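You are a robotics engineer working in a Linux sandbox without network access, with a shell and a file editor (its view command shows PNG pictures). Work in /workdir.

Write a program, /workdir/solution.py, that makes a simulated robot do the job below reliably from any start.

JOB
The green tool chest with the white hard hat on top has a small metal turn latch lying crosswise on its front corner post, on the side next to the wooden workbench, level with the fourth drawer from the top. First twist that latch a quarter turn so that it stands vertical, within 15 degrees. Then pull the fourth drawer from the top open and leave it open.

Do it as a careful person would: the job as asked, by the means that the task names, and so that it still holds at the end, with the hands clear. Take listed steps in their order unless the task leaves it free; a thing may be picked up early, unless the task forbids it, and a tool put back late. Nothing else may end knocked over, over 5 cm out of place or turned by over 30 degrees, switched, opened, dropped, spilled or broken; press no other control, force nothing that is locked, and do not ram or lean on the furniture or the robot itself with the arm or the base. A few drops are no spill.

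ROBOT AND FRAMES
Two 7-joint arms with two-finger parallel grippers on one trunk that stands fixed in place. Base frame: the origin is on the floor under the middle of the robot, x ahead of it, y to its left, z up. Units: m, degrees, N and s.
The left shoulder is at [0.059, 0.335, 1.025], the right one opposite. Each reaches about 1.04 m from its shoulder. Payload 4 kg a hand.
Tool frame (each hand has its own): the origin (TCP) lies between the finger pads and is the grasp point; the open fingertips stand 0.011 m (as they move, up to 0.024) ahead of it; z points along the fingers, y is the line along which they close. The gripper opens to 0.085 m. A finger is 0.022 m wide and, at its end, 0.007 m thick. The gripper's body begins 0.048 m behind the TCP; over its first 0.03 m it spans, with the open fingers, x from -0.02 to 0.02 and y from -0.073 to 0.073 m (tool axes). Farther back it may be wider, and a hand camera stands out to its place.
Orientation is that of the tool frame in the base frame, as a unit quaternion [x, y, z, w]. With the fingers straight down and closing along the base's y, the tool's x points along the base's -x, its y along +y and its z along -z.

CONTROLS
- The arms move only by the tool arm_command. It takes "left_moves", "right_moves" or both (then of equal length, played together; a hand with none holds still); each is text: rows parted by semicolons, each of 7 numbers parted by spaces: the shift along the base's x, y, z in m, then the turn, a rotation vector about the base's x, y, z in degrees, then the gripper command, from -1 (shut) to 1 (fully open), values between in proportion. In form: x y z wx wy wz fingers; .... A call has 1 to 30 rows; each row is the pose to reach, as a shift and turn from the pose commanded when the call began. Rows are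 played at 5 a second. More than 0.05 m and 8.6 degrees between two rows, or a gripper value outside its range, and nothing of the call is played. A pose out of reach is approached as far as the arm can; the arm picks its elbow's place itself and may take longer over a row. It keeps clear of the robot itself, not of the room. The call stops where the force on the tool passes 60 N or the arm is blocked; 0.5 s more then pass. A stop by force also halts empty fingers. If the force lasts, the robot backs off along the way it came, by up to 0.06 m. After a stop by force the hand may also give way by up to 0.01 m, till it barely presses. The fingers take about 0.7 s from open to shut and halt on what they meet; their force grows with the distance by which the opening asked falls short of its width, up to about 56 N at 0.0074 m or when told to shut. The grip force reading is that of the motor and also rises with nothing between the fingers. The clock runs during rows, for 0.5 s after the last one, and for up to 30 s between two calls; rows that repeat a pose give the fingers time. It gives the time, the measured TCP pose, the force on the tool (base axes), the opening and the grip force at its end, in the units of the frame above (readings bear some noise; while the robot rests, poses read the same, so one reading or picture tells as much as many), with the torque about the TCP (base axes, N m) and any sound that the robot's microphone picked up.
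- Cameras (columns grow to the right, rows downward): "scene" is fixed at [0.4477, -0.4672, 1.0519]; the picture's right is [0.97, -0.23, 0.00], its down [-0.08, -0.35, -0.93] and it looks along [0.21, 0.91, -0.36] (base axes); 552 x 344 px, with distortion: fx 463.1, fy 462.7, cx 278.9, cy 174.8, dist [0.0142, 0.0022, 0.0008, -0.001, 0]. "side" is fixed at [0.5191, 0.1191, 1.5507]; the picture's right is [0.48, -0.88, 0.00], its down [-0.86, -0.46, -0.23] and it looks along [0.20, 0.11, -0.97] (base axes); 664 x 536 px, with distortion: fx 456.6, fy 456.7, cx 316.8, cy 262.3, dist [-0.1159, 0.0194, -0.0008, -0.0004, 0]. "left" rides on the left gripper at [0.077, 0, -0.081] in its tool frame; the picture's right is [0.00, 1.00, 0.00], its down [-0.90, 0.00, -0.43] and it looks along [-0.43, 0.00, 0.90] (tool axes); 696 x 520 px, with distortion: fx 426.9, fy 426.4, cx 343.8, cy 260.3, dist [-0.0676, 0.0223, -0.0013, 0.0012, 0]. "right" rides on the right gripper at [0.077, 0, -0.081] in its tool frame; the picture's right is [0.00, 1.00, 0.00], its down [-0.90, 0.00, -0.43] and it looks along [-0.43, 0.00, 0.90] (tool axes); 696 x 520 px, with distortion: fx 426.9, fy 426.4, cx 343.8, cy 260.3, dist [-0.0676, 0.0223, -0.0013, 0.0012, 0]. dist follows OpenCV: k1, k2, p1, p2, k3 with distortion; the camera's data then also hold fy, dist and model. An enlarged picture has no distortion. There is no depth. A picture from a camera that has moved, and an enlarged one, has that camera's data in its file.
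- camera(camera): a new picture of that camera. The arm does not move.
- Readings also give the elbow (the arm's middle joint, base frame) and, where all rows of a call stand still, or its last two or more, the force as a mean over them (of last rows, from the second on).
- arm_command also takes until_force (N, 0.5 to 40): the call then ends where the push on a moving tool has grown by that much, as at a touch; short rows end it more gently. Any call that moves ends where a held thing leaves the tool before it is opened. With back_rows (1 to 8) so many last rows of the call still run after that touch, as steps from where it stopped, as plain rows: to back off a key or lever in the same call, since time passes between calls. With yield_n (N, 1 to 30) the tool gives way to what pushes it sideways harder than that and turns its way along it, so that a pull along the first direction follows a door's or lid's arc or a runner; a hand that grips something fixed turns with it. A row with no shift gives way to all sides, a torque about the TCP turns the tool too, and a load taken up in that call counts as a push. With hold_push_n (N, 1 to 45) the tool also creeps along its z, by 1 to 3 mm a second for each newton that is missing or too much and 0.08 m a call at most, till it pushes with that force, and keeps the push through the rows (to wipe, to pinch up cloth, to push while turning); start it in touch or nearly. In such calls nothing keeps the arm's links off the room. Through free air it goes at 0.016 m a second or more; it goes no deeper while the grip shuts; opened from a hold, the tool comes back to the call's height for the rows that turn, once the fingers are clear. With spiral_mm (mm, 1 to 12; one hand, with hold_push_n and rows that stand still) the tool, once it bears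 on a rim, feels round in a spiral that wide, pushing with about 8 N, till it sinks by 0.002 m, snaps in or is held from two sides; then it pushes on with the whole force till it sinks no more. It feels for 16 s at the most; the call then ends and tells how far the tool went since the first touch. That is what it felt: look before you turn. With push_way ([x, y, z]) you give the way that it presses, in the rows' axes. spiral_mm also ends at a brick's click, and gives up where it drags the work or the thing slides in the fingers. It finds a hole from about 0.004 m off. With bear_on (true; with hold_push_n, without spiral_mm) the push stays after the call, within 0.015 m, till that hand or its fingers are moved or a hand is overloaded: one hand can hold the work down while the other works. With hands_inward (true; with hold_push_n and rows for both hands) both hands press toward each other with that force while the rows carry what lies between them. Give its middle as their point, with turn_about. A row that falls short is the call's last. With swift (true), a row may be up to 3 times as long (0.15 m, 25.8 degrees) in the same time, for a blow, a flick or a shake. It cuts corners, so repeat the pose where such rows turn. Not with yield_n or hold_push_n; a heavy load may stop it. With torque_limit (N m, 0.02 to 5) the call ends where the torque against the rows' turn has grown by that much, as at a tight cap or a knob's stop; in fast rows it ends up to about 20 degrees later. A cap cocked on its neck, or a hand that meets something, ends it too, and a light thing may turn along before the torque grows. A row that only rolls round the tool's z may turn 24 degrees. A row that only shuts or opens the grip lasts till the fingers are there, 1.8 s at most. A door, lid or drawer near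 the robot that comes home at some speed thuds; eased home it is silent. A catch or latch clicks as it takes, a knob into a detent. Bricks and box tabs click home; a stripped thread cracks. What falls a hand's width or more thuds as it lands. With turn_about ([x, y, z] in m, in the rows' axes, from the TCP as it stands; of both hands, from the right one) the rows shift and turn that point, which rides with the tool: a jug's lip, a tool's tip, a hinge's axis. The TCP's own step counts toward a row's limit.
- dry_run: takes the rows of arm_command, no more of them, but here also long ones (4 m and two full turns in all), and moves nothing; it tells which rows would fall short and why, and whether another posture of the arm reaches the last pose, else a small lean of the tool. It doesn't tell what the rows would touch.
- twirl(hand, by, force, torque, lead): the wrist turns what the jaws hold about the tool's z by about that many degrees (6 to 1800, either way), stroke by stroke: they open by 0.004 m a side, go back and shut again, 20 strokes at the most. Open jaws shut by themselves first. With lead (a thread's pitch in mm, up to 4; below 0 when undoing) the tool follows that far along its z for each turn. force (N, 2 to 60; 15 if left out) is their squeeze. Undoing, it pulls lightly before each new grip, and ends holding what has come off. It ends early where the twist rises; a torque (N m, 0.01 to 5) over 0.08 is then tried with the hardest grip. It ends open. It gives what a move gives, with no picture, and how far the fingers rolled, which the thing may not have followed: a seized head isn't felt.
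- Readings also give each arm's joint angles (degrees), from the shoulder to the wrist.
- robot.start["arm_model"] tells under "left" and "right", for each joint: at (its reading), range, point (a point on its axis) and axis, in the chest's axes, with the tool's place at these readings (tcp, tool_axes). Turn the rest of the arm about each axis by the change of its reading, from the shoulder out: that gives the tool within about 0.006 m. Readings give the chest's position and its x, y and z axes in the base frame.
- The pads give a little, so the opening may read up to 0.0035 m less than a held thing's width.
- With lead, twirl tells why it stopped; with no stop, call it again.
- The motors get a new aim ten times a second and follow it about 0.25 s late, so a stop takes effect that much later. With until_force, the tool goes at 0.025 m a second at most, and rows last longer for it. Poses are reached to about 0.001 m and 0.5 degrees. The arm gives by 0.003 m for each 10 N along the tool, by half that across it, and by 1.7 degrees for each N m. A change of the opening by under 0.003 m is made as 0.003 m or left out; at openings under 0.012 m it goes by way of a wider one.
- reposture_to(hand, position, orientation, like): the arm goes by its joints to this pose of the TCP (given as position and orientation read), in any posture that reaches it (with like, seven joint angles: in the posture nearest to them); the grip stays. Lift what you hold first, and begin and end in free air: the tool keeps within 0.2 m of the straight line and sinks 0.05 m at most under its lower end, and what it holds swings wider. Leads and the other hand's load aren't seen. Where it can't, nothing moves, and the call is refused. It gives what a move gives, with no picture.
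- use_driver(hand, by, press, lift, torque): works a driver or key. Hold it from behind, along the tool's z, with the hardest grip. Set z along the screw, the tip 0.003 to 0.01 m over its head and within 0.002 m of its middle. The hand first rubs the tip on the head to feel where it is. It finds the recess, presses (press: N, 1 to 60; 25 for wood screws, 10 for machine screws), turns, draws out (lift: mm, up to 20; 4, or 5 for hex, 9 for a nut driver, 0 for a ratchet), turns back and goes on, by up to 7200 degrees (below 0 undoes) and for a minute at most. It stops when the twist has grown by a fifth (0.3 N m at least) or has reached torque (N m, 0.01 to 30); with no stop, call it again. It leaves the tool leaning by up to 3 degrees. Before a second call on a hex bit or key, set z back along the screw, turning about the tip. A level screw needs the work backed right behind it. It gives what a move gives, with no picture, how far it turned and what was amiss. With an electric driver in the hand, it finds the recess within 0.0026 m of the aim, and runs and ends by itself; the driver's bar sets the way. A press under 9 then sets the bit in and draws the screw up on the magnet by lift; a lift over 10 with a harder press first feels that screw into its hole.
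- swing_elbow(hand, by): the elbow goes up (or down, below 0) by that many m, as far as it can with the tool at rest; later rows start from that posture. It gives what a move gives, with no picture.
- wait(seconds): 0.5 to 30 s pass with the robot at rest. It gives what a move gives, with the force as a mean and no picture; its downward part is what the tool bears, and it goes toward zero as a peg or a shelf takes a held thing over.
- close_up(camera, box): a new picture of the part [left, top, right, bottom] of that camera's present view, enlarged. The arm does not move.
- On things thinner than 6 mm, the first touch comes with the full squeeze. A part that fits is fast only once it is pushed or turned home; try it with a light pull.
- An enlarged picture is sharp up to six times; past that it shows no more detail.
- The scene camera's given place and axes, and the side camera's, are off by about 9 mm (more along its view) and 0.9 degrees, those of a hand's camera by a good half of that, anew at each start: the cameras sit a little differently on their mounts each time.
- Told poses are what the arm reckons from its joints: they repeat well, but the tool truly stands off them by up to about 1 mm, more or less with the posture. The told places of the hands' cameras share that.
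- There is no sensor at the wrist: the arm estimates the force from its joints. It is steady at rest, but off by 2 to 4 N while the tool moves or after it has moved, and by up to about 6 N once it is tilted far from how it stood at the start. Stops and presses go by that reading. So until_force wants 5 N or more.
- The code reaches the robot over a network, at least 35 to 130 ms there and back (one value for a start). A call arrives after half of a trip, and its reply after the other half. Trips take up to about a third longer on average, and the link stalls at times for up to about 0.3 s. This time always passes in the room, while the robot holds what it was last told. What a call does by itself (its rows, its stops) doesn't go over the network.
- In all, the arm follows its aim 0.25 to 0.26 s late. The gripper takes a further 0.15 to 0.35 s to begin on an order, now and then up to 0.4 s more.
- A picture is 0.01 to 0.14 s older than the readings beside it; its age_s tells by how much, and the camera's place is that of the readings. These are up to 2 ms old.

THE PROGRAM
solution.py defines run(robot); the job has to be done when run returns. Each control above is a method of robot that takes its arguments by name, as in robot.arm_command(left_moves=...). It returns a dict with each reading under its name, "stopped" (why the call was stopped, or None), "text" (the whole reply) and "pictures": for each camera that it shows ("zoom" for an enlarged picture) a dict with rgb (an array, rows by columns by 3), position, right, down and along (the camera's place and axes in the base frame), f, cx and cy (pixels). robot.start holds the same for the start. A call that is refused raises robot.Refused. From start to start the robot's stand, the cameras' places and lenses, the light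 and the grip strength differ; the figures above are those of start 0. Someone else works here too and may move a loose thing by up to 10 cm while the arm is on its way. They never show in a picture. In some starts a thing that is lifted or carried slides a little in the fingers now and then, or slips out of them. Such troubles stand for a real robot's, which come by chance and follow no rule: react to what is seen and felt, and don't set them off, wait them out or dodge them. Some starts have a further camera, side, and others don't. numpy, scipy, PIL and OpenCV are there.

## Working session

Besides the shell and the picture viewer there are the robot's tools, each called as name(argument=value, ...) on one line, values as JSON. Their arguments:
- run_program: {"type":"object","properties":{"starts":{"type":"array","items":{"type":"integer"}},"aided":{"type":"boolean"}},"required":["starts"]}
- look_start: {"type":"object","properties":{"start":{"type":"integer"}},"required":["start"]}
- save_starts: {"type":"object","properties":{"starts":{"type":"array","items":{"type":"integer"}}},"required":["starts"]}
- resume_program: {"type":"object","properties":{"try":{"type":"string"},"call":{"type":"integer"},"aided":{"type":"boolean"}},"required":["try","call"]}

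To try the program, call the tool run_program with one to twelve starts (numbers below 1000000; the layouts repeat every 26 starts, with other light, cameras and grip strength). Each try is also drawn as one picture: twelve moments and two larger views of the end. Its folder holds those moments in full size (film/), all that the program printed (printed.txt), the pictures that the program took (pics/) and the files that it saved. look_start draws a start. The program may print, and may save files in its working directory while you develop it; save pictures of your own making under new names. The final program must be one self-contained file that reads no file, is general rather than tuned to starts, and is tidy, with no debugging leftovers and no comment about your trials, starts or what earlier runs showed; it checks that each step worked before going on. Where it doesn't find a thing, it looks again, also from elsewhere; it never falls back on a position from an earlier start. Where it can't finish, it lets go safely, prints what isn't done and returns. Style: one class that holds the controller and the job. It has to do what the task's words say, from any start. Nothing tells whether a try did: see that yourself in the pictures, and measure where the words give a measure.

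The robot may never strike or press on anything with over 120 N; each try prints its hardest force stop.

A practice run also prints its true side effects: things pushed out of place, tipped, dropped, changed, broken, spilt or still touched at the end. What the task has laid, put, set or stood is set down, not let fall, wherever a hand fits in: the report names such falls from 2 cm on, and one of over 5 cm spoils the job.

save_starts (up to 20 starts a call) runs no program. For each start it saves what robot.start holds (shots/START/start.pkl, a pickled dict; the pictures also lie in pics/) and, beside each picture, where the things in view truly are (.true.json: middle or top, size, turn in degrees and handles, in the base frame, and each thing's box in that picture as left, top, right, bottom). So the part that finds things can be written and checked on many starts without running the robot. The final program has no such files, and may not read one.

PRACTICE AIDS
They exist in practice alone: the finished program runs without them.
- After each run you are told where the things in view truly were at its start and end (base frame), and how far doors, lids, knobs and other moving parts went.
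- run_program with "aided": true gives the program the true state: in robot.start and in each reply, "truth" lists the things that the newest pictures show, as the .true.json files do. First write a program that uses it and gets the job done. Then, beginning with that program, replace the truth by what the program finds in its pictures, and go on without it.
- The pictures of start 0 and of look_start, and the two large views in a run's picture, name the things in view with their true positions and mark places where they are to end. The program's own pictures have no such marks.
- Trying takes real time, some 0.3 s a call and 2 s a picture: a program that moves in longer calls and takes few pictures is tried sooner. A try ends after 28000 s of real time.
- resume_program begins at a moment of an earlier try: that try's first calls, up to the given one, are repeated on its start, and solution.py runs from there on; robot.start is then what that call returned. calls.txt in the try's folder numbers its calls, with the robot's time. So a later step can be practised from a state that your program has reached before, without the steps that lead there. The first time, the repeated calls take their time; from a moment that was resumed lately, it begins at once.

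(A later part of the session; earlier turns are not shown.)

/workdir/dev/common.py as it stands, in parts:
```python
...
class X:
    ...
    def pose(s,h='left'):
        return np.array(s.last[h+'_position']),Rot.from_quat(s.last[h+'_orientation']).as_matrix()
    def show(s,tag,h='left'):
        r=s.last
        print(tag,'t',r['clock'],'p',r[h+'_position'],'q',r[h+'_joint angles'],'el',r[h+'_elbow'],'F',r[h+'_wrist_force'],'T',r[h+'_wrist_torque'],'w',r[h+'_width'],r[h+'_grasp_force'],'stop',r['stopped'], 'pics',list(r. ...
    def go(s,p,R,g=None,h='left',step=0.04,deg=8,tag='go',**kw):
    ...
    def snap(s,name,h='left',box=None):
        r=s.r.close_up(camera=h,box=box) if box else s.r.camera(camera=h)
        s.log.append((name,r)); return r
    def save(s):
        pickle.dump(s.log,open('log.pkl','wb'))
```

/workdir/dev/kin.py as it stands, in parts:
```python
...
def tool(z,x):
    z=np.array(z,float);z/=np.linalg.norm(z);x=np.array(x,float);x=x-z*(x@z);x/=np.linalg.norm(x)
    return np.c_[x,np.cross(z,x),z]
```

run_program(starts=[0], aided=true)

```text
start 0: the program ran to its end; ended at 18 s after 14 calls; force stops 0; side effects: none; picture: runs/004_start0/film.png
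truly, at the start (base frame, m): turn bolt of the tool chest middle [0.884, 0.495, 0.585], turned to 0.0 degrees (shut 0.0, open 90.0); fourth tool chest drawer middle [1.026, 0.18, 0.592], slid to 0.0 (shut 0.0, open 0.375); new nine-volt battery middle [0.52, 0.72, 0.888], turned -180.0 degrees; smoke alarm test button middle [0.622, 0.74, 0.92], slid to -0.0 (shut 0.0, open 0.003); smoke alarm middle [0.65, 0.74, 0.898], turned 0.0 degrees
truly, at the end (base frame, m): turn bolt of the tool chest middle [0.884, 0.495, 0.585], turned to 0.0 degrees (shut 0.0, open 90.0); fourth tool chest drawer middle [1.026, 0.18, 0.592], slid to 0.0 (shut 0.0, open 0.375); joist hanger middle [0.864, 0.756, 0.318], turned 3.0 degrees; joist hanger middle [0.737, 0.758, 0.318], turned -6.0 degrees; third tool chest drawer middle [1.026, 0.18, 0.685], slid to 0.0 (shut 0.0, open 0.375); moisture meter middle [0.85, 0.764, 0.893], turned -88.0 degrees; smoke alarm middle [0.65, 0.74, 0.898], turned 0.0 degrees; fifth tool chest drawer middle [1.02, 0.18, 0.433], slid to 0.0 (shut 0.0, open 0.375); old nine-volt battery middle [0.678, 0.74, 0.91], turned 0.0 degrees; joist hanger middle [0.612, 0.757, 0.318], turned -5.0 degrees; voltage tester middle [0.949, 0.748, 0.89], turned -95.0 degrees; second tool chest drawer middle [1.026, 0.18, 0.779], slid to 0.0 (shut 0.0, open 0.375); moisture meter button middle [0.849, 0.794, 0.91], slid to -0.0 (shut 0.0, open 0.003); smoke alarm test button middle [0.622, 0.74, 0.92], slid to -0.0 (shut 0.0, open 0.003)
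truly, parts that move: turn bolt of the tool chest turns from 0 (shut) to 90 (open) degrees: 0 at the start, 0 to 0 on the way, 0 at the end; fourth tool chest drawer slides from 0 (shut) to 375 (open) mm: 0 at the start, 0 to 0 on the way, 0 at the end; smoke alarm test button slides from 0 (shut) to 3 (open) mm: -0 at the start, -0 to -0 on the way, -0 at the end; third tool chest drawer slides from 0 (shut) to 375 (open) mm: 0 at the start, 0 to 0 on the way, 0 at the end; fifth tool chest drawer slides from 0 (shut) to 375 (open) mm: 0 at the start, 0 to 0 on the way, 0 at the end; second tool chest drawer slides from 0 (shut) to 375 (open) mm: 0 at the start, 0 to 0 on the way, 0 at the end; moisture meter button slides from 0 (shut) to 3 (open) mm: -0 at the start, -0 to -0 on the way, -0 at the end
0.4505, 0.3798, 0.8301]
left_orientation: [0.001, 1.0, 0.002, -0.001]
left_wrist_force: [-1.3, -0.4, -0.3]
left_wrist_torque: [-0.19, -0.25, 0.01]
left_width: 0.0852
left_grasp_force: 0.1
left_joint angles: [7.8, 30.1, 20.9, 114.6, -16.5, 38.2, -156.3]
left_elbow: [0.272, 0.307, 1.3879]
right_position: [0.4593, 0.0259, 0.8625]
right_orientation: [0.0, 1.0, 0.0, 0.0]
right_wrist_force: [0.2, 0.0, 0.0]
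right_wrist_torque: [-0.01, 0.01, -0.04]
right_width: 0.0852
right_grasp_force: 0.1
right_joint angles: [37.4, 40.8, -7.2, 82.8, 5.7, 56.8, 133.9]
right_elbow: [0.281, -0.1679, 1.344]
left joints allow a turn about the tool's z of: [360.0, -60.0]
chest position: [-0.0001, 0.0, 1.0247]
chest axes: [[1.0, 0.0, 0.0], [0.0, 1.0, 0.0], [0.0, 0.0, 1.0]]
dict_keys(['stopped', 'text', 'clock', 'left_position', 'left_orientation', 'left_wrist_force', 'left_wrist_torque', 'left_width', 'left_grasp_force', 'left_joint angles', 'left_elbow', 'right_position', 'right_orientation', 'right_wrist_force', 'right_wrist_torque', 'right_width', 'right_grasp_force', 'right_joint angles', 'right_elbow', "left joints allow a turn about the tool's z of", 'chest position', 'chest axes', 'truth', 'pictures'])
go t 4.9 p [0.5497, 0.3996, 0.7208] q [7.7, 83.7, 29.1, 139.2, 10.0, -106.4, -114.8] el [0.4761, 0.2799, 1.0679] F [-3.5, 2.0, 1.2] T [-0.33, 0.03, -0.38] w 0.0852 0.0 stop None pics []
go t 8.2 p [0.5996, 0.4199, 0.6787] q [27.0, 117.0, 39.0, 111.9, -40.0, -109.0, -60.2] el [0.3957, 0.1671, 0.83] F [-3.2, 2.8, 2.5] T [-0.2, 0.5, -0.56] w 0.0852 0.0 stop None pics []
taken dict_keys(['stopped', 'text', 'taken', 'truth', 'pictures'])
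go t 9.9 p [0.7498, 0.4708, 0.5851] q [12.8, 120.0, 47.3, 72.6, -30.9, -85.2, -44.5] el [0.414, 0.2571, 0.8101] F [-2.6, 4.0, 1.1] T [-0.19, 0.21, -0.66] w 0.0852 0.1 stop None pics []
go t 11.2 p [0.8004, 0.4999, 0.5855] q [6.8, 119.0, 50.8, 61.9, -27.5, -76.9, -42.7] el [0.4239, 0.294, 0.816] F [-1.4, 3.2, -0.8] T [-0.19, -0.03, -0.58] w 0.0852 0.1 stop None pics []
go t 14.4 p [0.7999, 0.4999, 0.5847] q [8.0, 120.3, 53.0, 61.8, -30.1, -75.8, 45.8] el [0.419, 0.2881, 0.808] F [-0.8, 3.0, 1.6] T [-0.15, 0.34, -0.51] w 0.0852 0.1 stop None pics []
3.40 times; it has an f, cx and cy of its own dict_keys(['position', 'right', 'down', 'along', 'f', 'cx', 'cy', 'age_s', 'rgb'])
go t 17.6 p [0.8003, 0.5, 0.5856] q [7.0, 119.6, 51.8, 61.5, -28.3, -76.7, 136.8] el [0.4221, 0.294, 0.8128] F [-2.8, 3.4, 1.6] T [-0.12, 0.3, -0.58] w 0.0852 0.1 stop None pics []
```

```bash
cd /workdir; ls runs/004_start0 runs/004_start0/*/; cat runs/004_start0/calls.txt | cut -c1-200; head -8 runs/004_start0/printed.txt
```

```text
runs/004_start0:
calls.txt
film
film.png
log.pkl
pics
printed.txt
solution.py

runs/004_start0/film/:
00_0s.png
01_0s.png
02_5s.png
03_5s.png
04_5s.png
05_11s.png
06_11s.png
07_18s.png
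08_18s.png
09_18s.png
10_18s.png
11_18s.png

runs/004_start0/pics/:
000_left.json
000_left.png
000_right.json
000_right.png
000_scene.json
000_scene.png
000_side.json
000_side.png
003_left.json
003_left.png
006_left.json
006_left.png
008_left.json
008_left.png
011_left.json
011_left.png
013_left.json
013_left.png
014_zoom.json
014_zoom.png
017_left.json
017_left.png
1 1.4 s arm_command
2 4.9 s arm_command
3 5.0 s camera
4 8.2 s arm_command
5 8.3 s camera
6 9.9 s arm_command
7 10.0 s camera
8 11.2 s arm_command
9 11.3 s camera
10 14.4 s arm_command
11 14.5 s camera
12 14.6 s close_up
13 17.6 s arm_command
14 17.8 s camera
go t 1.4 p [0.4505, 0.3798, 0.8301] q [7.8, 30.1, 20.9, 114.6, -16.5, 38.2, -156.3] el [0.272, 0.307, 1.3879] F [-1.3, -0.4, -0.3] T [-0.19, -0.25, 0.01] w 0.0852 0.1 stop None pics []
clock: 1.4
left_position: [0.4505, 0.3798, 0.8301]
left_orientation: [0.001, 1.0, 0.002, -0.001]
left_wrist_force: [-1.3, -0.4, -0.3]
left_wrist_torque: [-0.19, -0.25, 0.01]
left_width: 0.0852
left_grasp_force: 0.1
```

View /workdir/runs/004_start0/film.png

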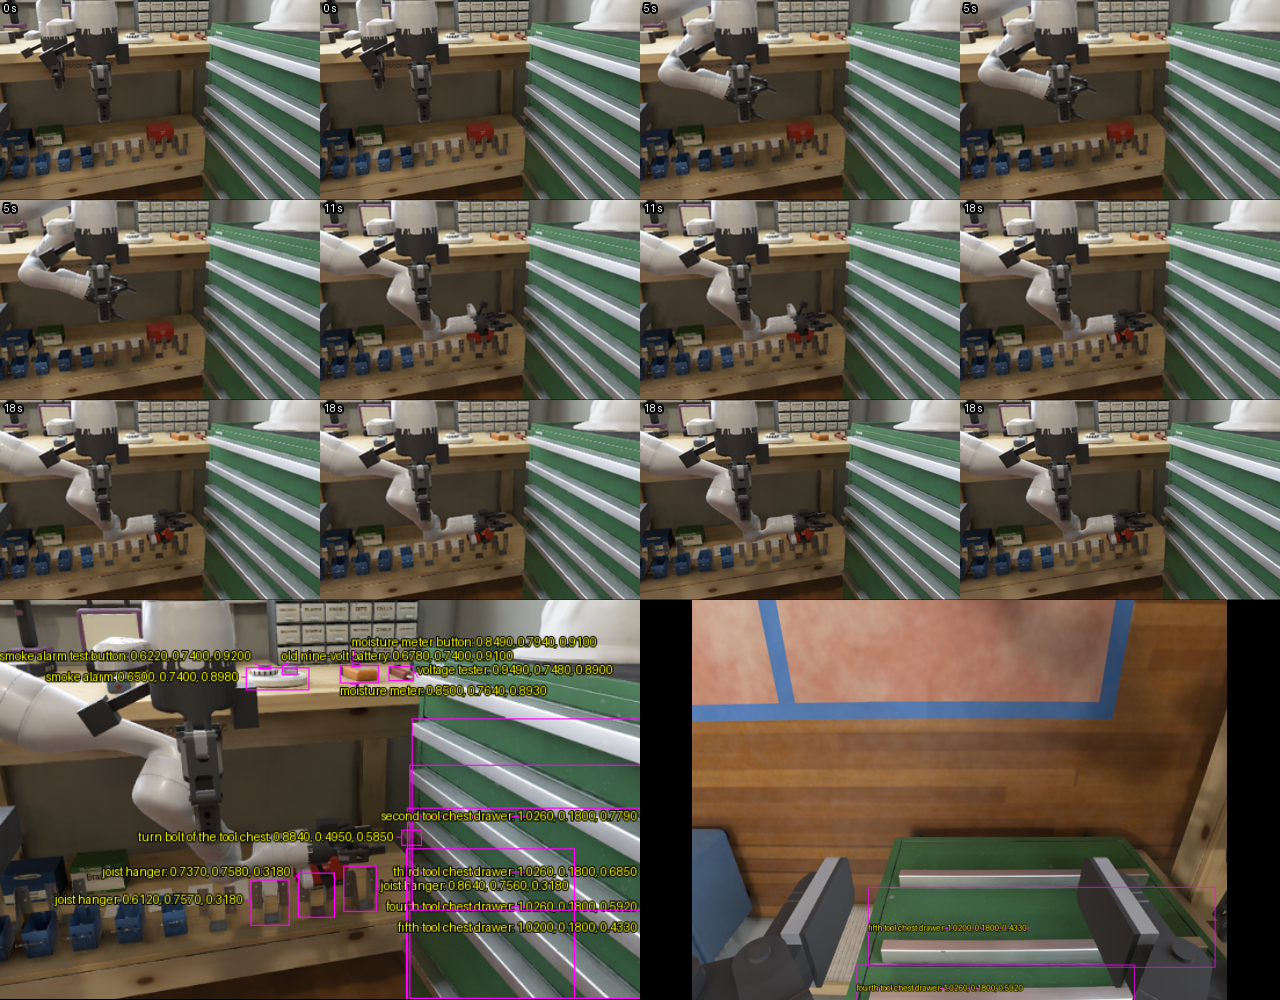

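```bash
cd /workdir; cat > dev/mont.py <<'E'
import sys,cv2,numpy as np
out,cols,scale=sys.argv[1],int(sys.argv[2]),float(sys.argv[3])
ims=[cv2.imread(f) for f in sys.argv[4:]]
h,w=int(ims[0].shape[0]*scale),int(ims[0].shape[1]*scale)
o=[]
for f,im in zip(sys.argv[4:],ims):
    k=min(h/im.shape[0],w/im.shape[1]); im=cv2.resize(im,(int(im.shape[1]*k),int(im.shape[0]*k)),interpolation=cv2.INTER_AREA if k<1 else cv2.INTER_CUBIC)
    c=np.zeros((h,w,3),np.uint8);c[:im.shape[0],:im.shape[1]]=im
    cv2.putText(c,f.replace('runs/','').replace('/pics','')[-30:],(4,14),0,0.45,(0,255,255),1);o.append(c)
while len(o)%cols:o.append(o[0]*0)
cv2.imwrite(out,np.vstack([np.hstack(o[i:i+cols]) for i in range(0,len(o),cols)]))
E
P=runs/004_start0/pics; python3 dev/mont.py v1.png 3 1 $P/003_left.png $P/006_left.png $P/008_left.png $P/011_left.png $P/013_left.png $P/017_left.png
```

```text
(no output)
```

View /workdir/v1.png

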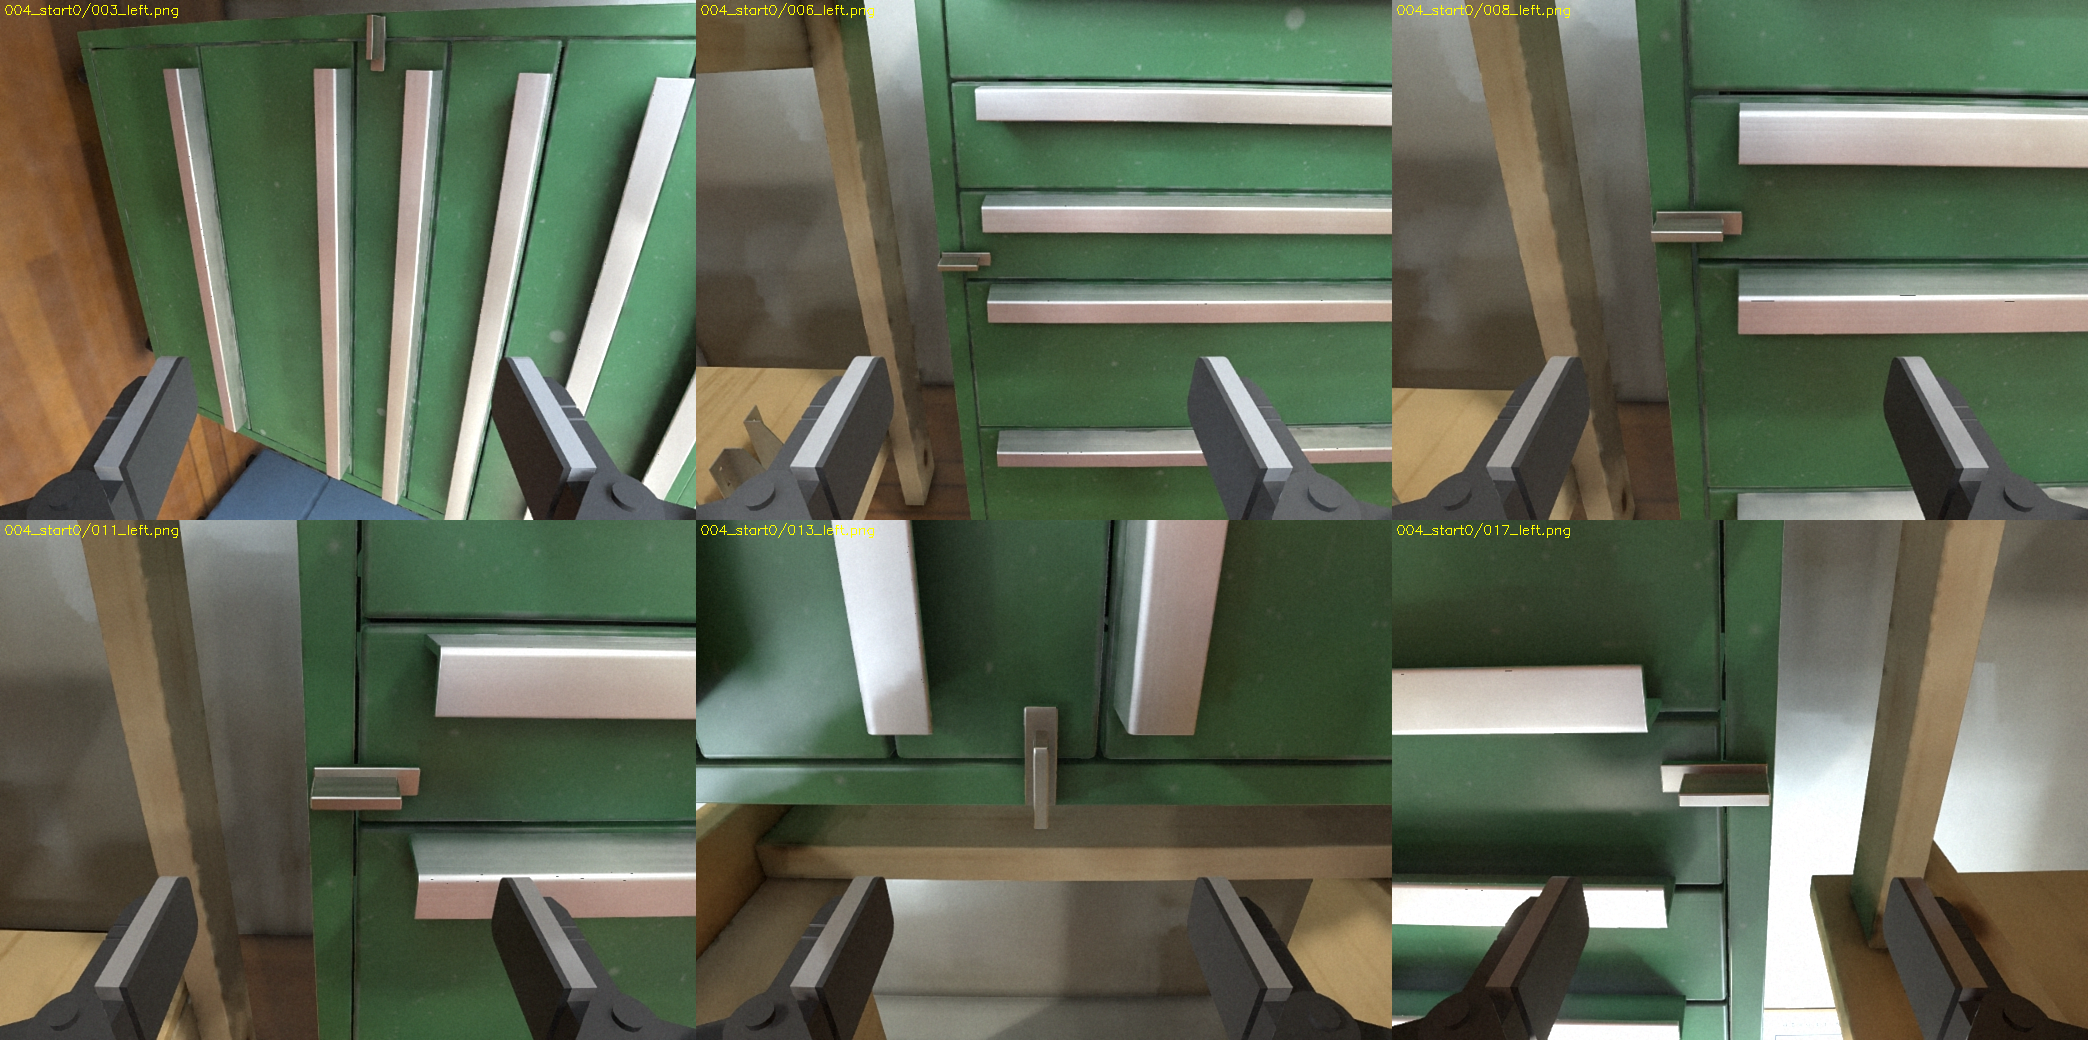

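```bash
cd /workdir; cat > dev/crop.py <<'E'
import sys,cv2,numpy as np
# crop.py out scale file:x0,y0,w,h ...
out,k=sys.argv[1],int(sys.argv[2]);o=[]
for a in sys.argv[3:]:
    f,b=a.split(':');x,y,w,h=map(int,b.split(','))
    im=cv2.imread(f)[y:y+h,x:x+w]
    im=cv2.resize(im,None,fx=k,fy=k,interpolation=cv2.INTER_CUBIC)
    im=np.clip(255*(im/255.)**0.75,0,255).astype(np.uint8)
    for u in range((x+9)//10*10,x+w,10):
        X=int((u-x+0.5)*k);cv2.line(im,(X,0),(X,8),(0,255,255),1)
        if u%20==0:cv2.putText(im,str(u),(X-12,20),0,0.4,(0,255,255),1)
    for v in range((y+9)//10*10,y+h,10):
        Y=int((v-y+0.5)*k);cv2.line(im,(0,Y),(8,Y),(0,255,255),1)
        if v%20==0:cv2.putText(im,str(v),(10,Y+4),0,0.4,(0,255,255),1)
    o.append(im)
H=max(i.shape[0] for i in o)
cv2.imwrite(out,np.hstack([np.pad(i,((0,H-i.shape[0]),(0,4),(0,0))) for i in o]))
E
P=runs/004_start0/pics; python3 dev/crop.py v1.png 4 $P/011_left.png:295,90,160,320 $P/013_left.png:300,170,160,160 $P/017_left.png:240,130,160,200
python3 - <<'E'
import pickle,numpy as np
from scipy.spatial.transform import Rotation as Rot
np.set_printoptions(precision=4,suppress=True)
for i in range(0,26,3):
    s=pickle.load(open(f'/workdir/shots/{i}/start.pkl','rb'))
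    p=s['pictures']['left'];R=Rot.from_quat(s['left_orientation']).as_matrix()
    print(i,R.T@(p['position']-s['left_position']),R.T@p['along'],R.T@p['right'],p['f'],p['cx'],p['cy'],p['dist'])
E
```

```text
0 [ 0.0769  0.0004 -0.0814] [-0.4284 -0.0019  0.9036] [-0.0011  1.      0.0016] 426.9 343.8 260.3 [-0.0676  0.0223 -0.0013  0.0012  0.    ]
3 [ 0.0767 -0.0002 -0.0811] [-0.4282 -0.0007  0.9037] [-0.0002  1.      0.0006] 426.9 343.8 260.3 [-0.0676  0.0223 -0.0013  0.0012  0.    ]
6 [ 0.0772  0.0003 -0.0814] [-0.4305  0.0004  0.9026] [0.0012 1.     0.0002] 426.9 343.8 260.3 [-0.0676  0.0223 -0.0013  0.0012  0.    ]
9 [ 0.0774 -0.0002 -0.0814] [-0.4289  0.0013  0.9033] [ 0.001   1.     -0.0009] 426.9 343.8 260.3 [-0.0676  0.0223 -0.0013  0.0012  0.    ]
12 [ 0.0772 -0.0003 -0.0814] [-0.4299  0.0015  0.9029] [ 0.0006  1.     -0.0014] 426.9 343.8 260.3 [-0.0676  0.0223 -0.0013  0.0012  0.    ]
15 [ 0.077   0.0005 -0.0812] [-0.4306 -0.0018  0.9025] [-0.0014  1.      0.0013] 426.9 343.8 260.3 [-0.0676  0.0223 -0.0013  0.0012  0.    ]
18 [ 0.0773 -0.0002 -0.0814] [-0.431  -0.0016  0.9023] [-0.0011  1.      0.0013] 426.9 343.8 260.3 [-0.0676  0.0223 -0.0013  0.0012  0.    ]
21 [ 0.0765  0.0001 -0.0816] [-0.4318 -0.0003  0.9019] [-0.001   1.     -0.0001] 426.9 343.8 260.3 [-0.0676  0.0223 -0.0013  0.0012  0.    ]
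24 [ 0.0772 -0.0004 -0.0813] [-0.4303 -0.0009  0.9027] [-0.0001  1.      0.0009] 426.9 343.8 260.3 [-0.0676  0.0223 -0.0013  0.0012  0.    ]
```

View /workdir/v1.png

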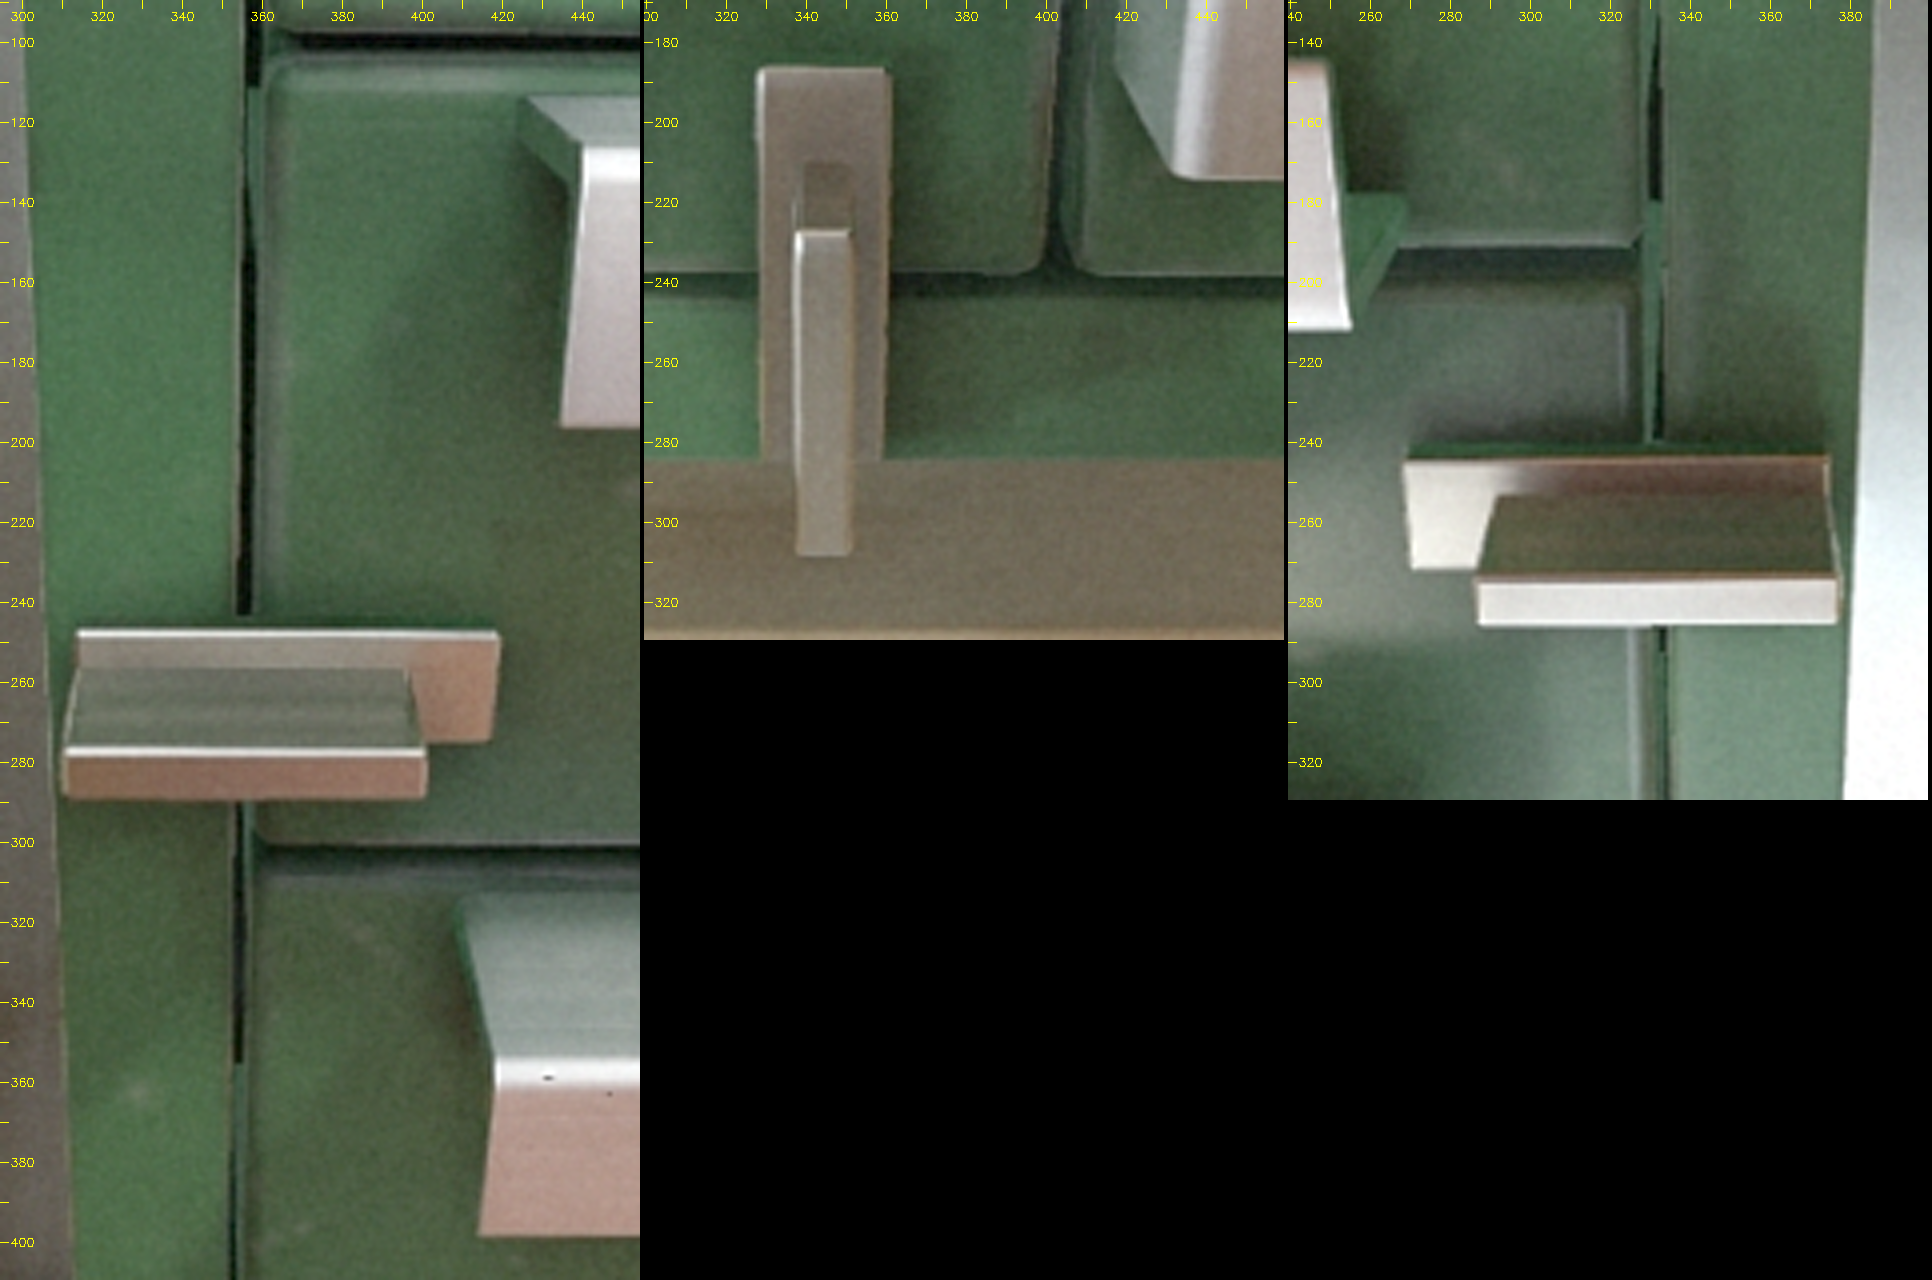

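View /workdir/runs/004_start0/pics/014_zoom.png

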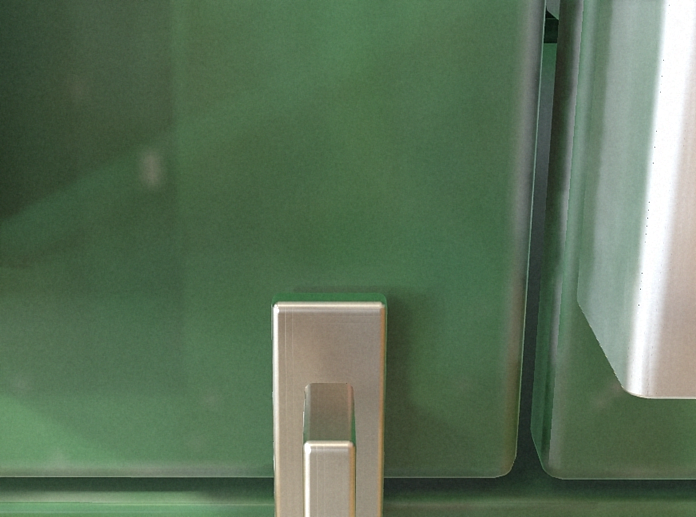

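```bash
cd /workdir; cat > dev/cam.py <<'E'
import json,numpy as np,cv2
from scipy.spatial.transform import Rotation as Rot
def load(f):
    j=json.load(open(f.replace('.png','.json')))
    j['rgb']=cv2.imread(f)[:,:,::-1]
    return j
def proj(c,P,m=np.zeros(6)):
    A=np.array([c['right'],c['down'],c['along']])
    q=(np.atleast_2d(P)-c['position'])@A.T
    q=(q-m[:3])@Rot.from_rotvec(m[3:]).as_matrix()
    x,y=q[:,0]/q[:,2],q[:,1]/q[:,2]
    k1,k2,p1,p2,k3=c.get('dist',[0]*5)
    r=x*x+y*y;s=1+k1*r+k2*r*r+k3*r**3
    return np.c_[c['cx']+c['f']*(x*s+2*p1*x*y+p2*(r+2*x*x)),c['cy']+c.get('fy',c['f'])*(y*s+p1*(r+2*y*y)+2*p2*x*y)]
E
cat > dev/tri.py <<'E'
import sys;sys.path.insert(0,'dev')
from cam import *
from scipy.optimize import least_squares
np.set_printoptions(precision=4,suppress=True)
P='runs/004_start0/pics/'
C={k:load(P+f'{k:03d}_left.png') for k in (3,6,8,11,13,17)}
obs={
'rib_TL':{11:(310.3,276.3),13:(352,308.3),17:(377,285.5),8:(260,232.5)},
'rib_BL':{11:(310.5,289.3),13:(338,308.3),17:(377.5,273.3),8:(260,241)},
'rib_TR':{11:(401,276),13:(351.7,227),17:(287,286),8:(330.5,232.5)},
'rib_BR':{11:(401,289),13:(337.5,227),17:(286.5,273.5),8:(330.5,241)},
'pl_TR':{11:(419.3,247.3),13:(361,186.3),17:(270,271.5),8:(350,212)},
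'pl_BR':{11:(417.3,275),13:(328.3,186.3),17:(268.7,244),8:(349.5,234)},
'pl_TL':{11:(314,247),8:(265.5,212)},
'h4_BL':{11:(434.5,196.3),13:(498,214.3),17:(273,366),8:(347,163),6:(286,232),3:(406,70.5)},
'h5_BL':{11:(414.3,398.5),13:(170,214.5),17:(249,145),8:(346.5,333.5),6:(291.5,321.5),3:(314.5,69)},
'h5_TL':{11:(418.3,354),13:(230,214),17:(255,211.5),8:(346.5,296),6:(292,302)},
'h3_BL':{6:(280,120),3:(519.5,73.5)},
}
obs['h4_BL'][13]=(432,214.3); obs['h4_BL'].pop(13); obs['h4_BL'].pop(17)
names=list(obs)
def res(v):
    m=v[:6];r=[m[:3]/0.005*0.5,m[3:]/0.009*0.5]
    for i,n in enumerate(names):
        for k,uv in obs[n].items(): r.append(proj(C[k],v[6+3*i:9+3*i],m)[0]-uv)
    return np.concatenate(r)
s=least_squares(res,np.r_[np.zeros(6),np.tile([0.87,0.49,0.585],len(names))],loss='soft_l1')
print(s.x[:3],np.degrees(s.x[3:6]))
for i,n in enumerate(names):
    print(n,s.x[6+3*i:9+3*i],{k:(proj(C[k],s.x[6+3*i:9+3*i],s.x[:6])[0]-uv).round(1).tolist() for k,uv in obs[n].items()})
E
python3 dev/tri.py
```

```text
[ 0.0004 -0.0051 -0.0026] [-0.2717 -0.1744  0.2107]
rib_TL [0.8702 0.5139 0.5867] {11: [-0.0, 2.4], 13: [-13.4, -0.5], 17: [-0.2, -0.5], 8: [-1.0, -0.3]}
rib_BL [0.8703 0.514  0.5818] {11: [-0.1, -0.3], 13: [12.2, -0.4], 17: [-0.0, 0.9], 8: [-0.4, -0.1]}
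rib_TR [0.8702 0.4773 0.5866] {11: [-0.1, 2.7], 13: [-13.6, -0.2], 17: [-0.0, -0.7], 8: [-0.1, -0.4]}
rib_BR [0.8704 0.4773 0.5819] {11: [-0.8, -0.2], 13: [13.1, -0.4], 17: [-0.2, 1.2], 8: [0.0, -0.4]}
pl_TR [0.8905 0.4671 0.5905] {11: [-0.1, 1.9], 13: [-31.8, -0.6], 17: [0.4, -0.4], 8: [-0.2, -0.1]}
pl_BR [0.8906 0.4673 0.5776] {11: [-0.6, -0.2], 13: [31.9, -0.3], 17: [-0.2, 1.1], 8: [-0.1, -0.4]}
pl_TL [0.8951 0.5141 0.5893] {11: [-0.3, 0.4], 8: [0.4, -0.5]}
h4_BL [0.8593 0.4692 0.6246] {11: [-0.1, 0.2], 8: [-0.3, -0.3], 6: [0.5, 0.6], 3: [0.4, 0.3]}
h5_BL [0.8626 0.4692 0.5296] {11: [-0.8, -0.4], 13: [326.0, -0.8], 17: [0.7, 2.4], 8: [-0.2, -0.3], 6: [1.4, 1.3], 3: [-0.6, 0.6]}
h5_TL [0.8636 0.469  0.5533] {11: [-0.5, 0.9], 13: [200.3, -2.1], 17: [0.9, 1.7], 8: [0.3, -0.8], 6: [-0.2, -0.8]}
h3_BL [0.8603 0.469  0.7179] {6: [0.0, 0.1], 3: [0.1, 0.0]}
```

```bash
cd /workdir; python3 - <<'E'
s=open('dev/tri.py').read()
a=s.index("obs={");b=s.index("names=list")
s=s[:a]+'''obs={
'rib_TL':{11:(310.3,276.3),13:(338,308.3),17:(377,285.5),8:(260,232.5)},
'rib_BL':{11:(310.5,289.3),13:(352,308.3),17:(377.5,273.3),8:(260,241)},
'rib_TR':{11:(401,276),13:(337.5,227),17:(287,286),8:(330.5,232.5)},
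'rib_BR':{11:(401,289),13:(351.7,227),17:(286.5,273.5),8:(330.5,241)},
'pl_TR':{11:(419.3,247.3),13:(328.3,186.3),17:(270,271.5),8:(350,212)},
'pl_BR':{11:(417.3,275),13:(361,186.3),17:(268.7,244),8:(349.5,234)},
'h4_BL':{11:(434.5,196.3),13:(232,214.3),8:(347,163),6:(286,232),3:(406,70.5),17:(271,364)},
'h4_TL':{11:(440,126),13:(170,214.3),17:(274.5,407)},
'h5_BL':{11:(414.3,398.5),13:(498,214.5),17:(249,145),8:(346.5,333.5),6:(291.5,321.5),3:(314.5,69)},
'h5_TL':{11:(418.3,354),13:(432,214),17:(255,211.5),8:(346.5,296),6:(292,302)},
'h3_BL':{6:(280,120),3:(519.5,73.5)},
'gap45':{11:(354.5,303.5),13:(403,241),17:(330,195),8:(305,261)},
}
'''+s[b:]
open('dev/tri.py','w').write(s)
E
python3 dev/tri.py
```

```text
[ 0.     -0.0063 -0.002 ] [-0.4413 -0.0739  0.257 ]
rib_TL [0.8717 0.5139 0.5871] {11: [0.0, 1.5], 13: [-0.1, -0.7], 17: [-0.1, 0.0], 8: [-1.1, -1.1]}
rib_BL [0.8719 0.5141 0.5814] {11: [0.0, 0.3], 13: [-0.8, -0.6], 17: [0.2, -0.1], 8: [-0.4, 0.4]}
rib_TR [0.8718 0.4772 0.587 ] {11: [-0.0, 1.7], 13: [-0.2, -0.3], 17: [0.2, -0.1], 8: [-0.1, -1.3]}
rib_BR [0.8719 0.4772 0.5815] {11: [-0.8, 0.3], 13: [-0.0, -0.5], 17: [-0.1, 0.3], 8: [0.1, -0.0]}
pl_TR [0.8919 0.467  0.5908] {11: [0.0, 1.0], 13: [0.1, -0.6], 17: [0.4, 0.2], 8: [-0.2, -0.9]}
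pl_BR [0.8921 0.4672 0.5772] {11: [-0.7, 0.2], 13: [0.1, -0.4], 17: [-0.3, 0.3], 8: [-0.1, -0.1]}
h4_BL [0.8633 0.4688 0.6239] {11: [-0.7, 0.1], 13: [1.9, -0.2], 8: [0.3, -0.0], 6: [1.0, -0.3], 3: [0.9, 0.0], 17: [0.1, 6.2]}
h4_TL [0.8646 0.4686 0.6476] {11: [-0.2, 0.2], 13: [0.3, -1.6], 17: [1.0, 1.3]}
h5_BL [0.8641 0.4691 0.5288] {11: [-0.8, 0.0], 13: [-0.2, -1.1], 17: [0.5, 0.5], 8: [-0.0, 0.3], 6: [1.3, 1.2], 3: [-1.2, 0.1]}
h5_TL [0.865  0.4689 0.5526] {11: [-0.5, 1.7], 13: [0.0, -2.0], 17: [0.8, 0.4], 8: [0.4, -0.0], 6: [-0.3, -0.8]}
h3_BL [0.8612 0.4687 0.7177] {6: [-0.0, -0.0], 3: [-0.0, 0.0]}
gap45 [0.8992 0.4949 0.5572] {11: [0.8, 0.7], 13: [0.1, -1.1], 17: [0.7, 0.2], 8: [-2.2, -0.4]}
```

```bash
cd /workdir; cat >> dev/cam.py <<'E'
def ray(c,uv):
    K=np.array([[c['f'],0,c['cx']],[0,c.get('fy',c['f']),c['cy']],[0,0,1]])
    n=cv2.undistortPoints(np.array(uv,float).reshape(-1,1,2),K,np.array(c.get('dist',[0]*5),float)).reshape(-1,2)
    return np.c_[n,np.ones(len(n))]@np.array([c['right'],c['down'],c['along']])
def hit(c,uv,ax,val):
    d=ray(c,uv);p=np.array(c['position']);return p+d*((val-p[ax])/d[:,ax])[:,None]
E
python3 - <<'E'
import sys;sys.path.insert(0,'dev')
from cam import *
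np.set_printoptions(precision=3,suppress=True)
c=load('shots/5/pics/000_side.png')
print('platform',hit(c,[(237,80),(500,205),(664,275),(400,0),(664,122)],2,0.74))
c=load('shots/0/pics/000_side.png')
print('bench top',hit(c,[(0,300),(100,150),(200,10)],2,0.88))
print('platform',hit(c,[(47,452),(180,520),(0,510)],2,0.74))
print('chest top',hit(c,[(202,22),(620,228),(664,120)],2,0.96))
c=load('shots/0/pics/000_scene.png')
print('apron',hit(c,[(100,100),(100,125),(340,112),(340,80),(330,200),(355,200)],1,0.63))
E
python3 dev/mont.py v1.png 5 0.58 $(for i in 1 2 3 5 7 8 12 13 14 22; do echo shots/$i/pics/000_side.png; done)
```

```text
platform [[ 0.163 -0.41   0.74 ]
 [ 0.181  0.077  0.74 ]
 [ 0.171  0.364  0.74 ]
 [-0.118 -0.226  0.74 ]
 [-0.1    0.29   0.74 ]]
bench top [[0.367 0.601 0.88 ]
 [0.654 0.6   0.88 ]
 [0.97  0.604 0.88 ]]
platform [[0.157 0.464 0.74 ]
 [0.184 0.2   0.74 ]
 [0.025 0.487 0.74 ]]
chest top [[ 0.898  0.53   0.96 ]
 [ 0.891 -0.173  0.96 ]
 [ 1.1   -0.186  0.96 ]]
apron [[0.293 0.63  0.838]
 [0.285 0.63  0.781]
 [0.865 0.63  0.781]
 [0.861 0.63  0.862]
 [0.848 0.63  0.536]
 [0.921 0.63  0.529]]
```

View /workdir/v1.png

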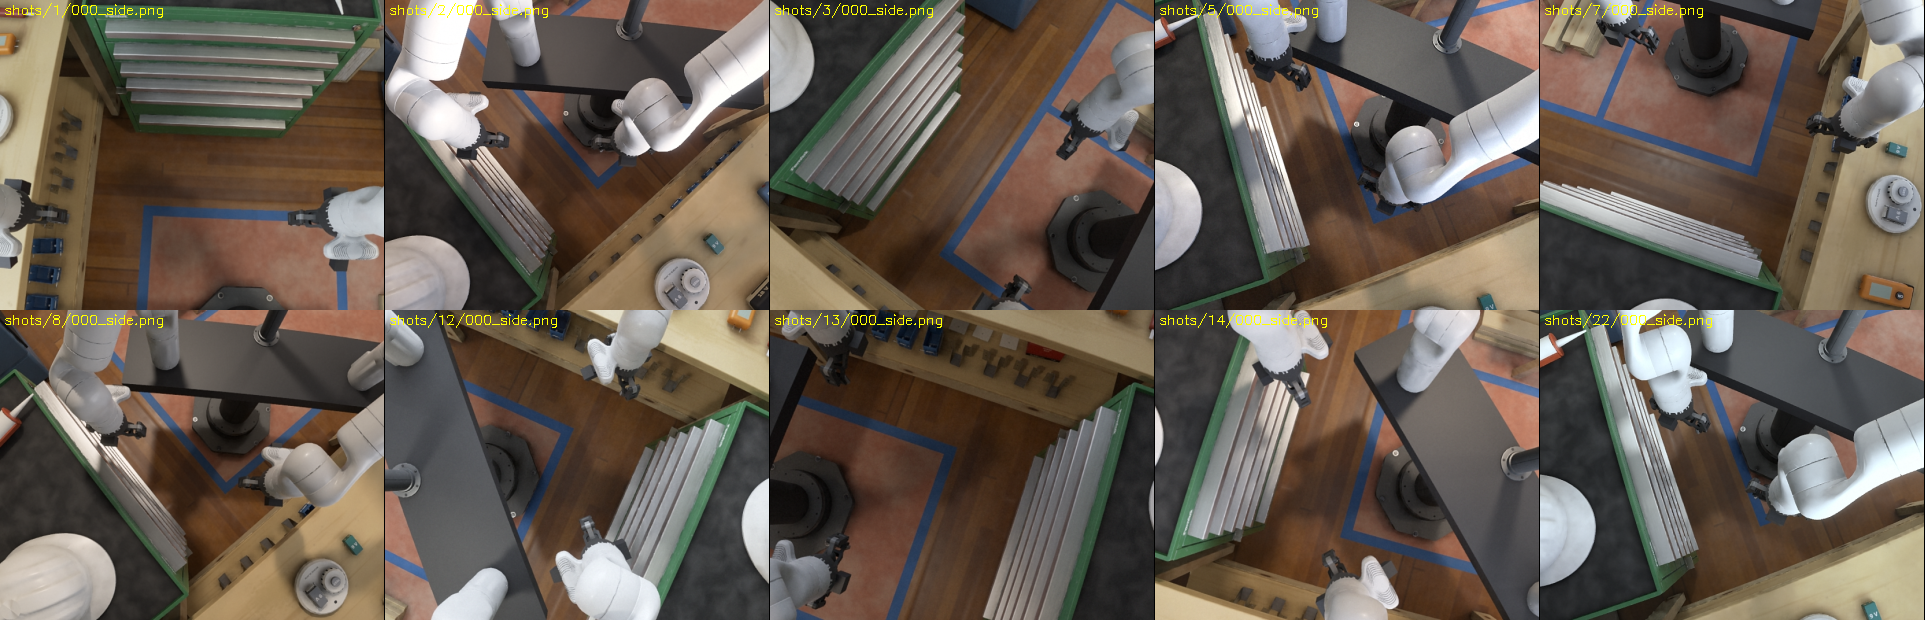

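```bash
cd /workdir; cat > dev/e2.py <<'E'
def run(robot):
    x=X(robot)
    b=[t for t in robot.start['truth'] if t['name'].startswith('turn bolt')][0]
    ax=np.array(b['axis']);yaw=np.arctan2(ax[1],ax[0])
    W=Rot.from_euler('z',yaw).as_matrix(); O=np.array(b['pivot'])
    P=lambda *v: O+W@np.array(v)
    def tr(tag):
        print('   truth',tag,[(t['name'][:10],t['now']) for t in x.last['truth'] if 'now' in t and 'chest' in t['name']],[l for l in x.last['text'].split('\n') if not l.startswith(('left_','right_','chest','clock'))])
    def spin(axis,deg,g,n,**kw):
        rows=';'.join(' '.join('%.5f'%v for v in np.r_[0,0,0,np.array(axis)*deg*(i+1)/n,g]) for i in range(n))
        x.last=robot.arm_command(left_moves=rows,**kw); x.show('spin'); tr('')
    def shift(d,g,n,hold=0,**kw):
        rows=';'.join(' '.join('%.5f'%v for v in np.r_[np.array(d)*min(1,(i+1)/n),0,0,0,g]) for i in range(n+hold))
        x.grip['left']=g
        x.last=robot.arm_command(left_moves=rows,**kw); x.show('shift'); tr('')
    G=lambda w: 2*w/0.085-1
    pr,Rr=x.pose('right')
    park=np.array([0.32,-0.36,1.05]); d=(park-O)@W[:,0]
    park-=W[:,0]*max(0,d+0.2)
    x.go(park,Rr,h='right')
    p,R=x.pose()
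    x.go(P(-0.28,-0.17,0.33),R)
    Rd=W@tool([0,0,-1],[0,-1,0])
    a=np.degrees(Rot.from_matrix(Rd@R.T).as_rotvec())[2]
    q7=x.last['left_joint angles'][6]
    a=min([a-360,a,a+360],key=lambda t:abs(q7-t-90))
    spin([0,0,1],a,1,int(abs(a)/20)+1)
    x.go(P(-0.26,-0.15,0.18),W@tool([1,0,-1],[0,-1,0])); x.snap('a')
    Rh=W@tool([1,0,0],[0,-1,0])
    x.go(P(-0.18,-0.08,0.04),Rh); x.snap('b')
    x.go(P(-0.11,-0.01,0.0),W@tool([1,0,0],[0,0,1])); x.snap('c')
    x.go(P(-0.09,-0.008,0.0),Rh,g=G(0.03)); x.snap('d')
    x.go(P(-0.031,-0.008,0.0),Rh,step=0.01,until_force=8); x.snap('e')
    shift([0,0,0],G(0.002),1,3); x.snap('f')
    pv=P(-0.031,0,0)-x.pose()[0]
    for k in range(3):
        spin(W[:,0],30,G(0.002),6,turn_about=(P(-0.031,0,0)-x.pose()[0]).tolist()); x.snap('t'); x.last=robot.wait(seconds=0.5); x.show('w')
    spin(W[:,0],6,G(0.002),6,turn_about=(P(-0.031,0,0)-x.pose()[0]).tolist(),torque_limit=0.6); x.snap('t')
    shift([0,0,0],G(0.025),1,3)
    shift(-0.07*W[:,0],G(0.025),4); x.snap('g')
    x.go(P(-0.10,-0.12,0.0515),Rh,g=G(0.05)); x.snap('h')
    x.go(P(-0.028,-0.12,0.0515),Rh,step=0.012,until_force=8); x.snap('i')
    shift([0,0,0],-1,1,3); x.snap('j')
    for k in range(3):
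        shift(-0.05*W[:,0],-1,6)
    x.snap('k')
    shift([0,0,0],G(0.05),1,3)
    shift(-0.04*W[:,0],G(0.05),3); x.snap('l')
    x.go(P(-0.23,-0.12,0.16),W@tool([1,0,-1],[0,-1,0]),g=1); x.snap('m')
    x.go(P(-0.165,-0.12,0.16),Rd); x.snap('n')
    x.go(P(-0.165,-0.03,0.16),Rd); x.snap('o')
    x.go(P(-0.165,-0.2,0.25),Rd); x.snap('p')
    x.save()
E
cat dev/kin.py dev/common.py dev/e2.py > solution.py
```

```text
(no output)
```

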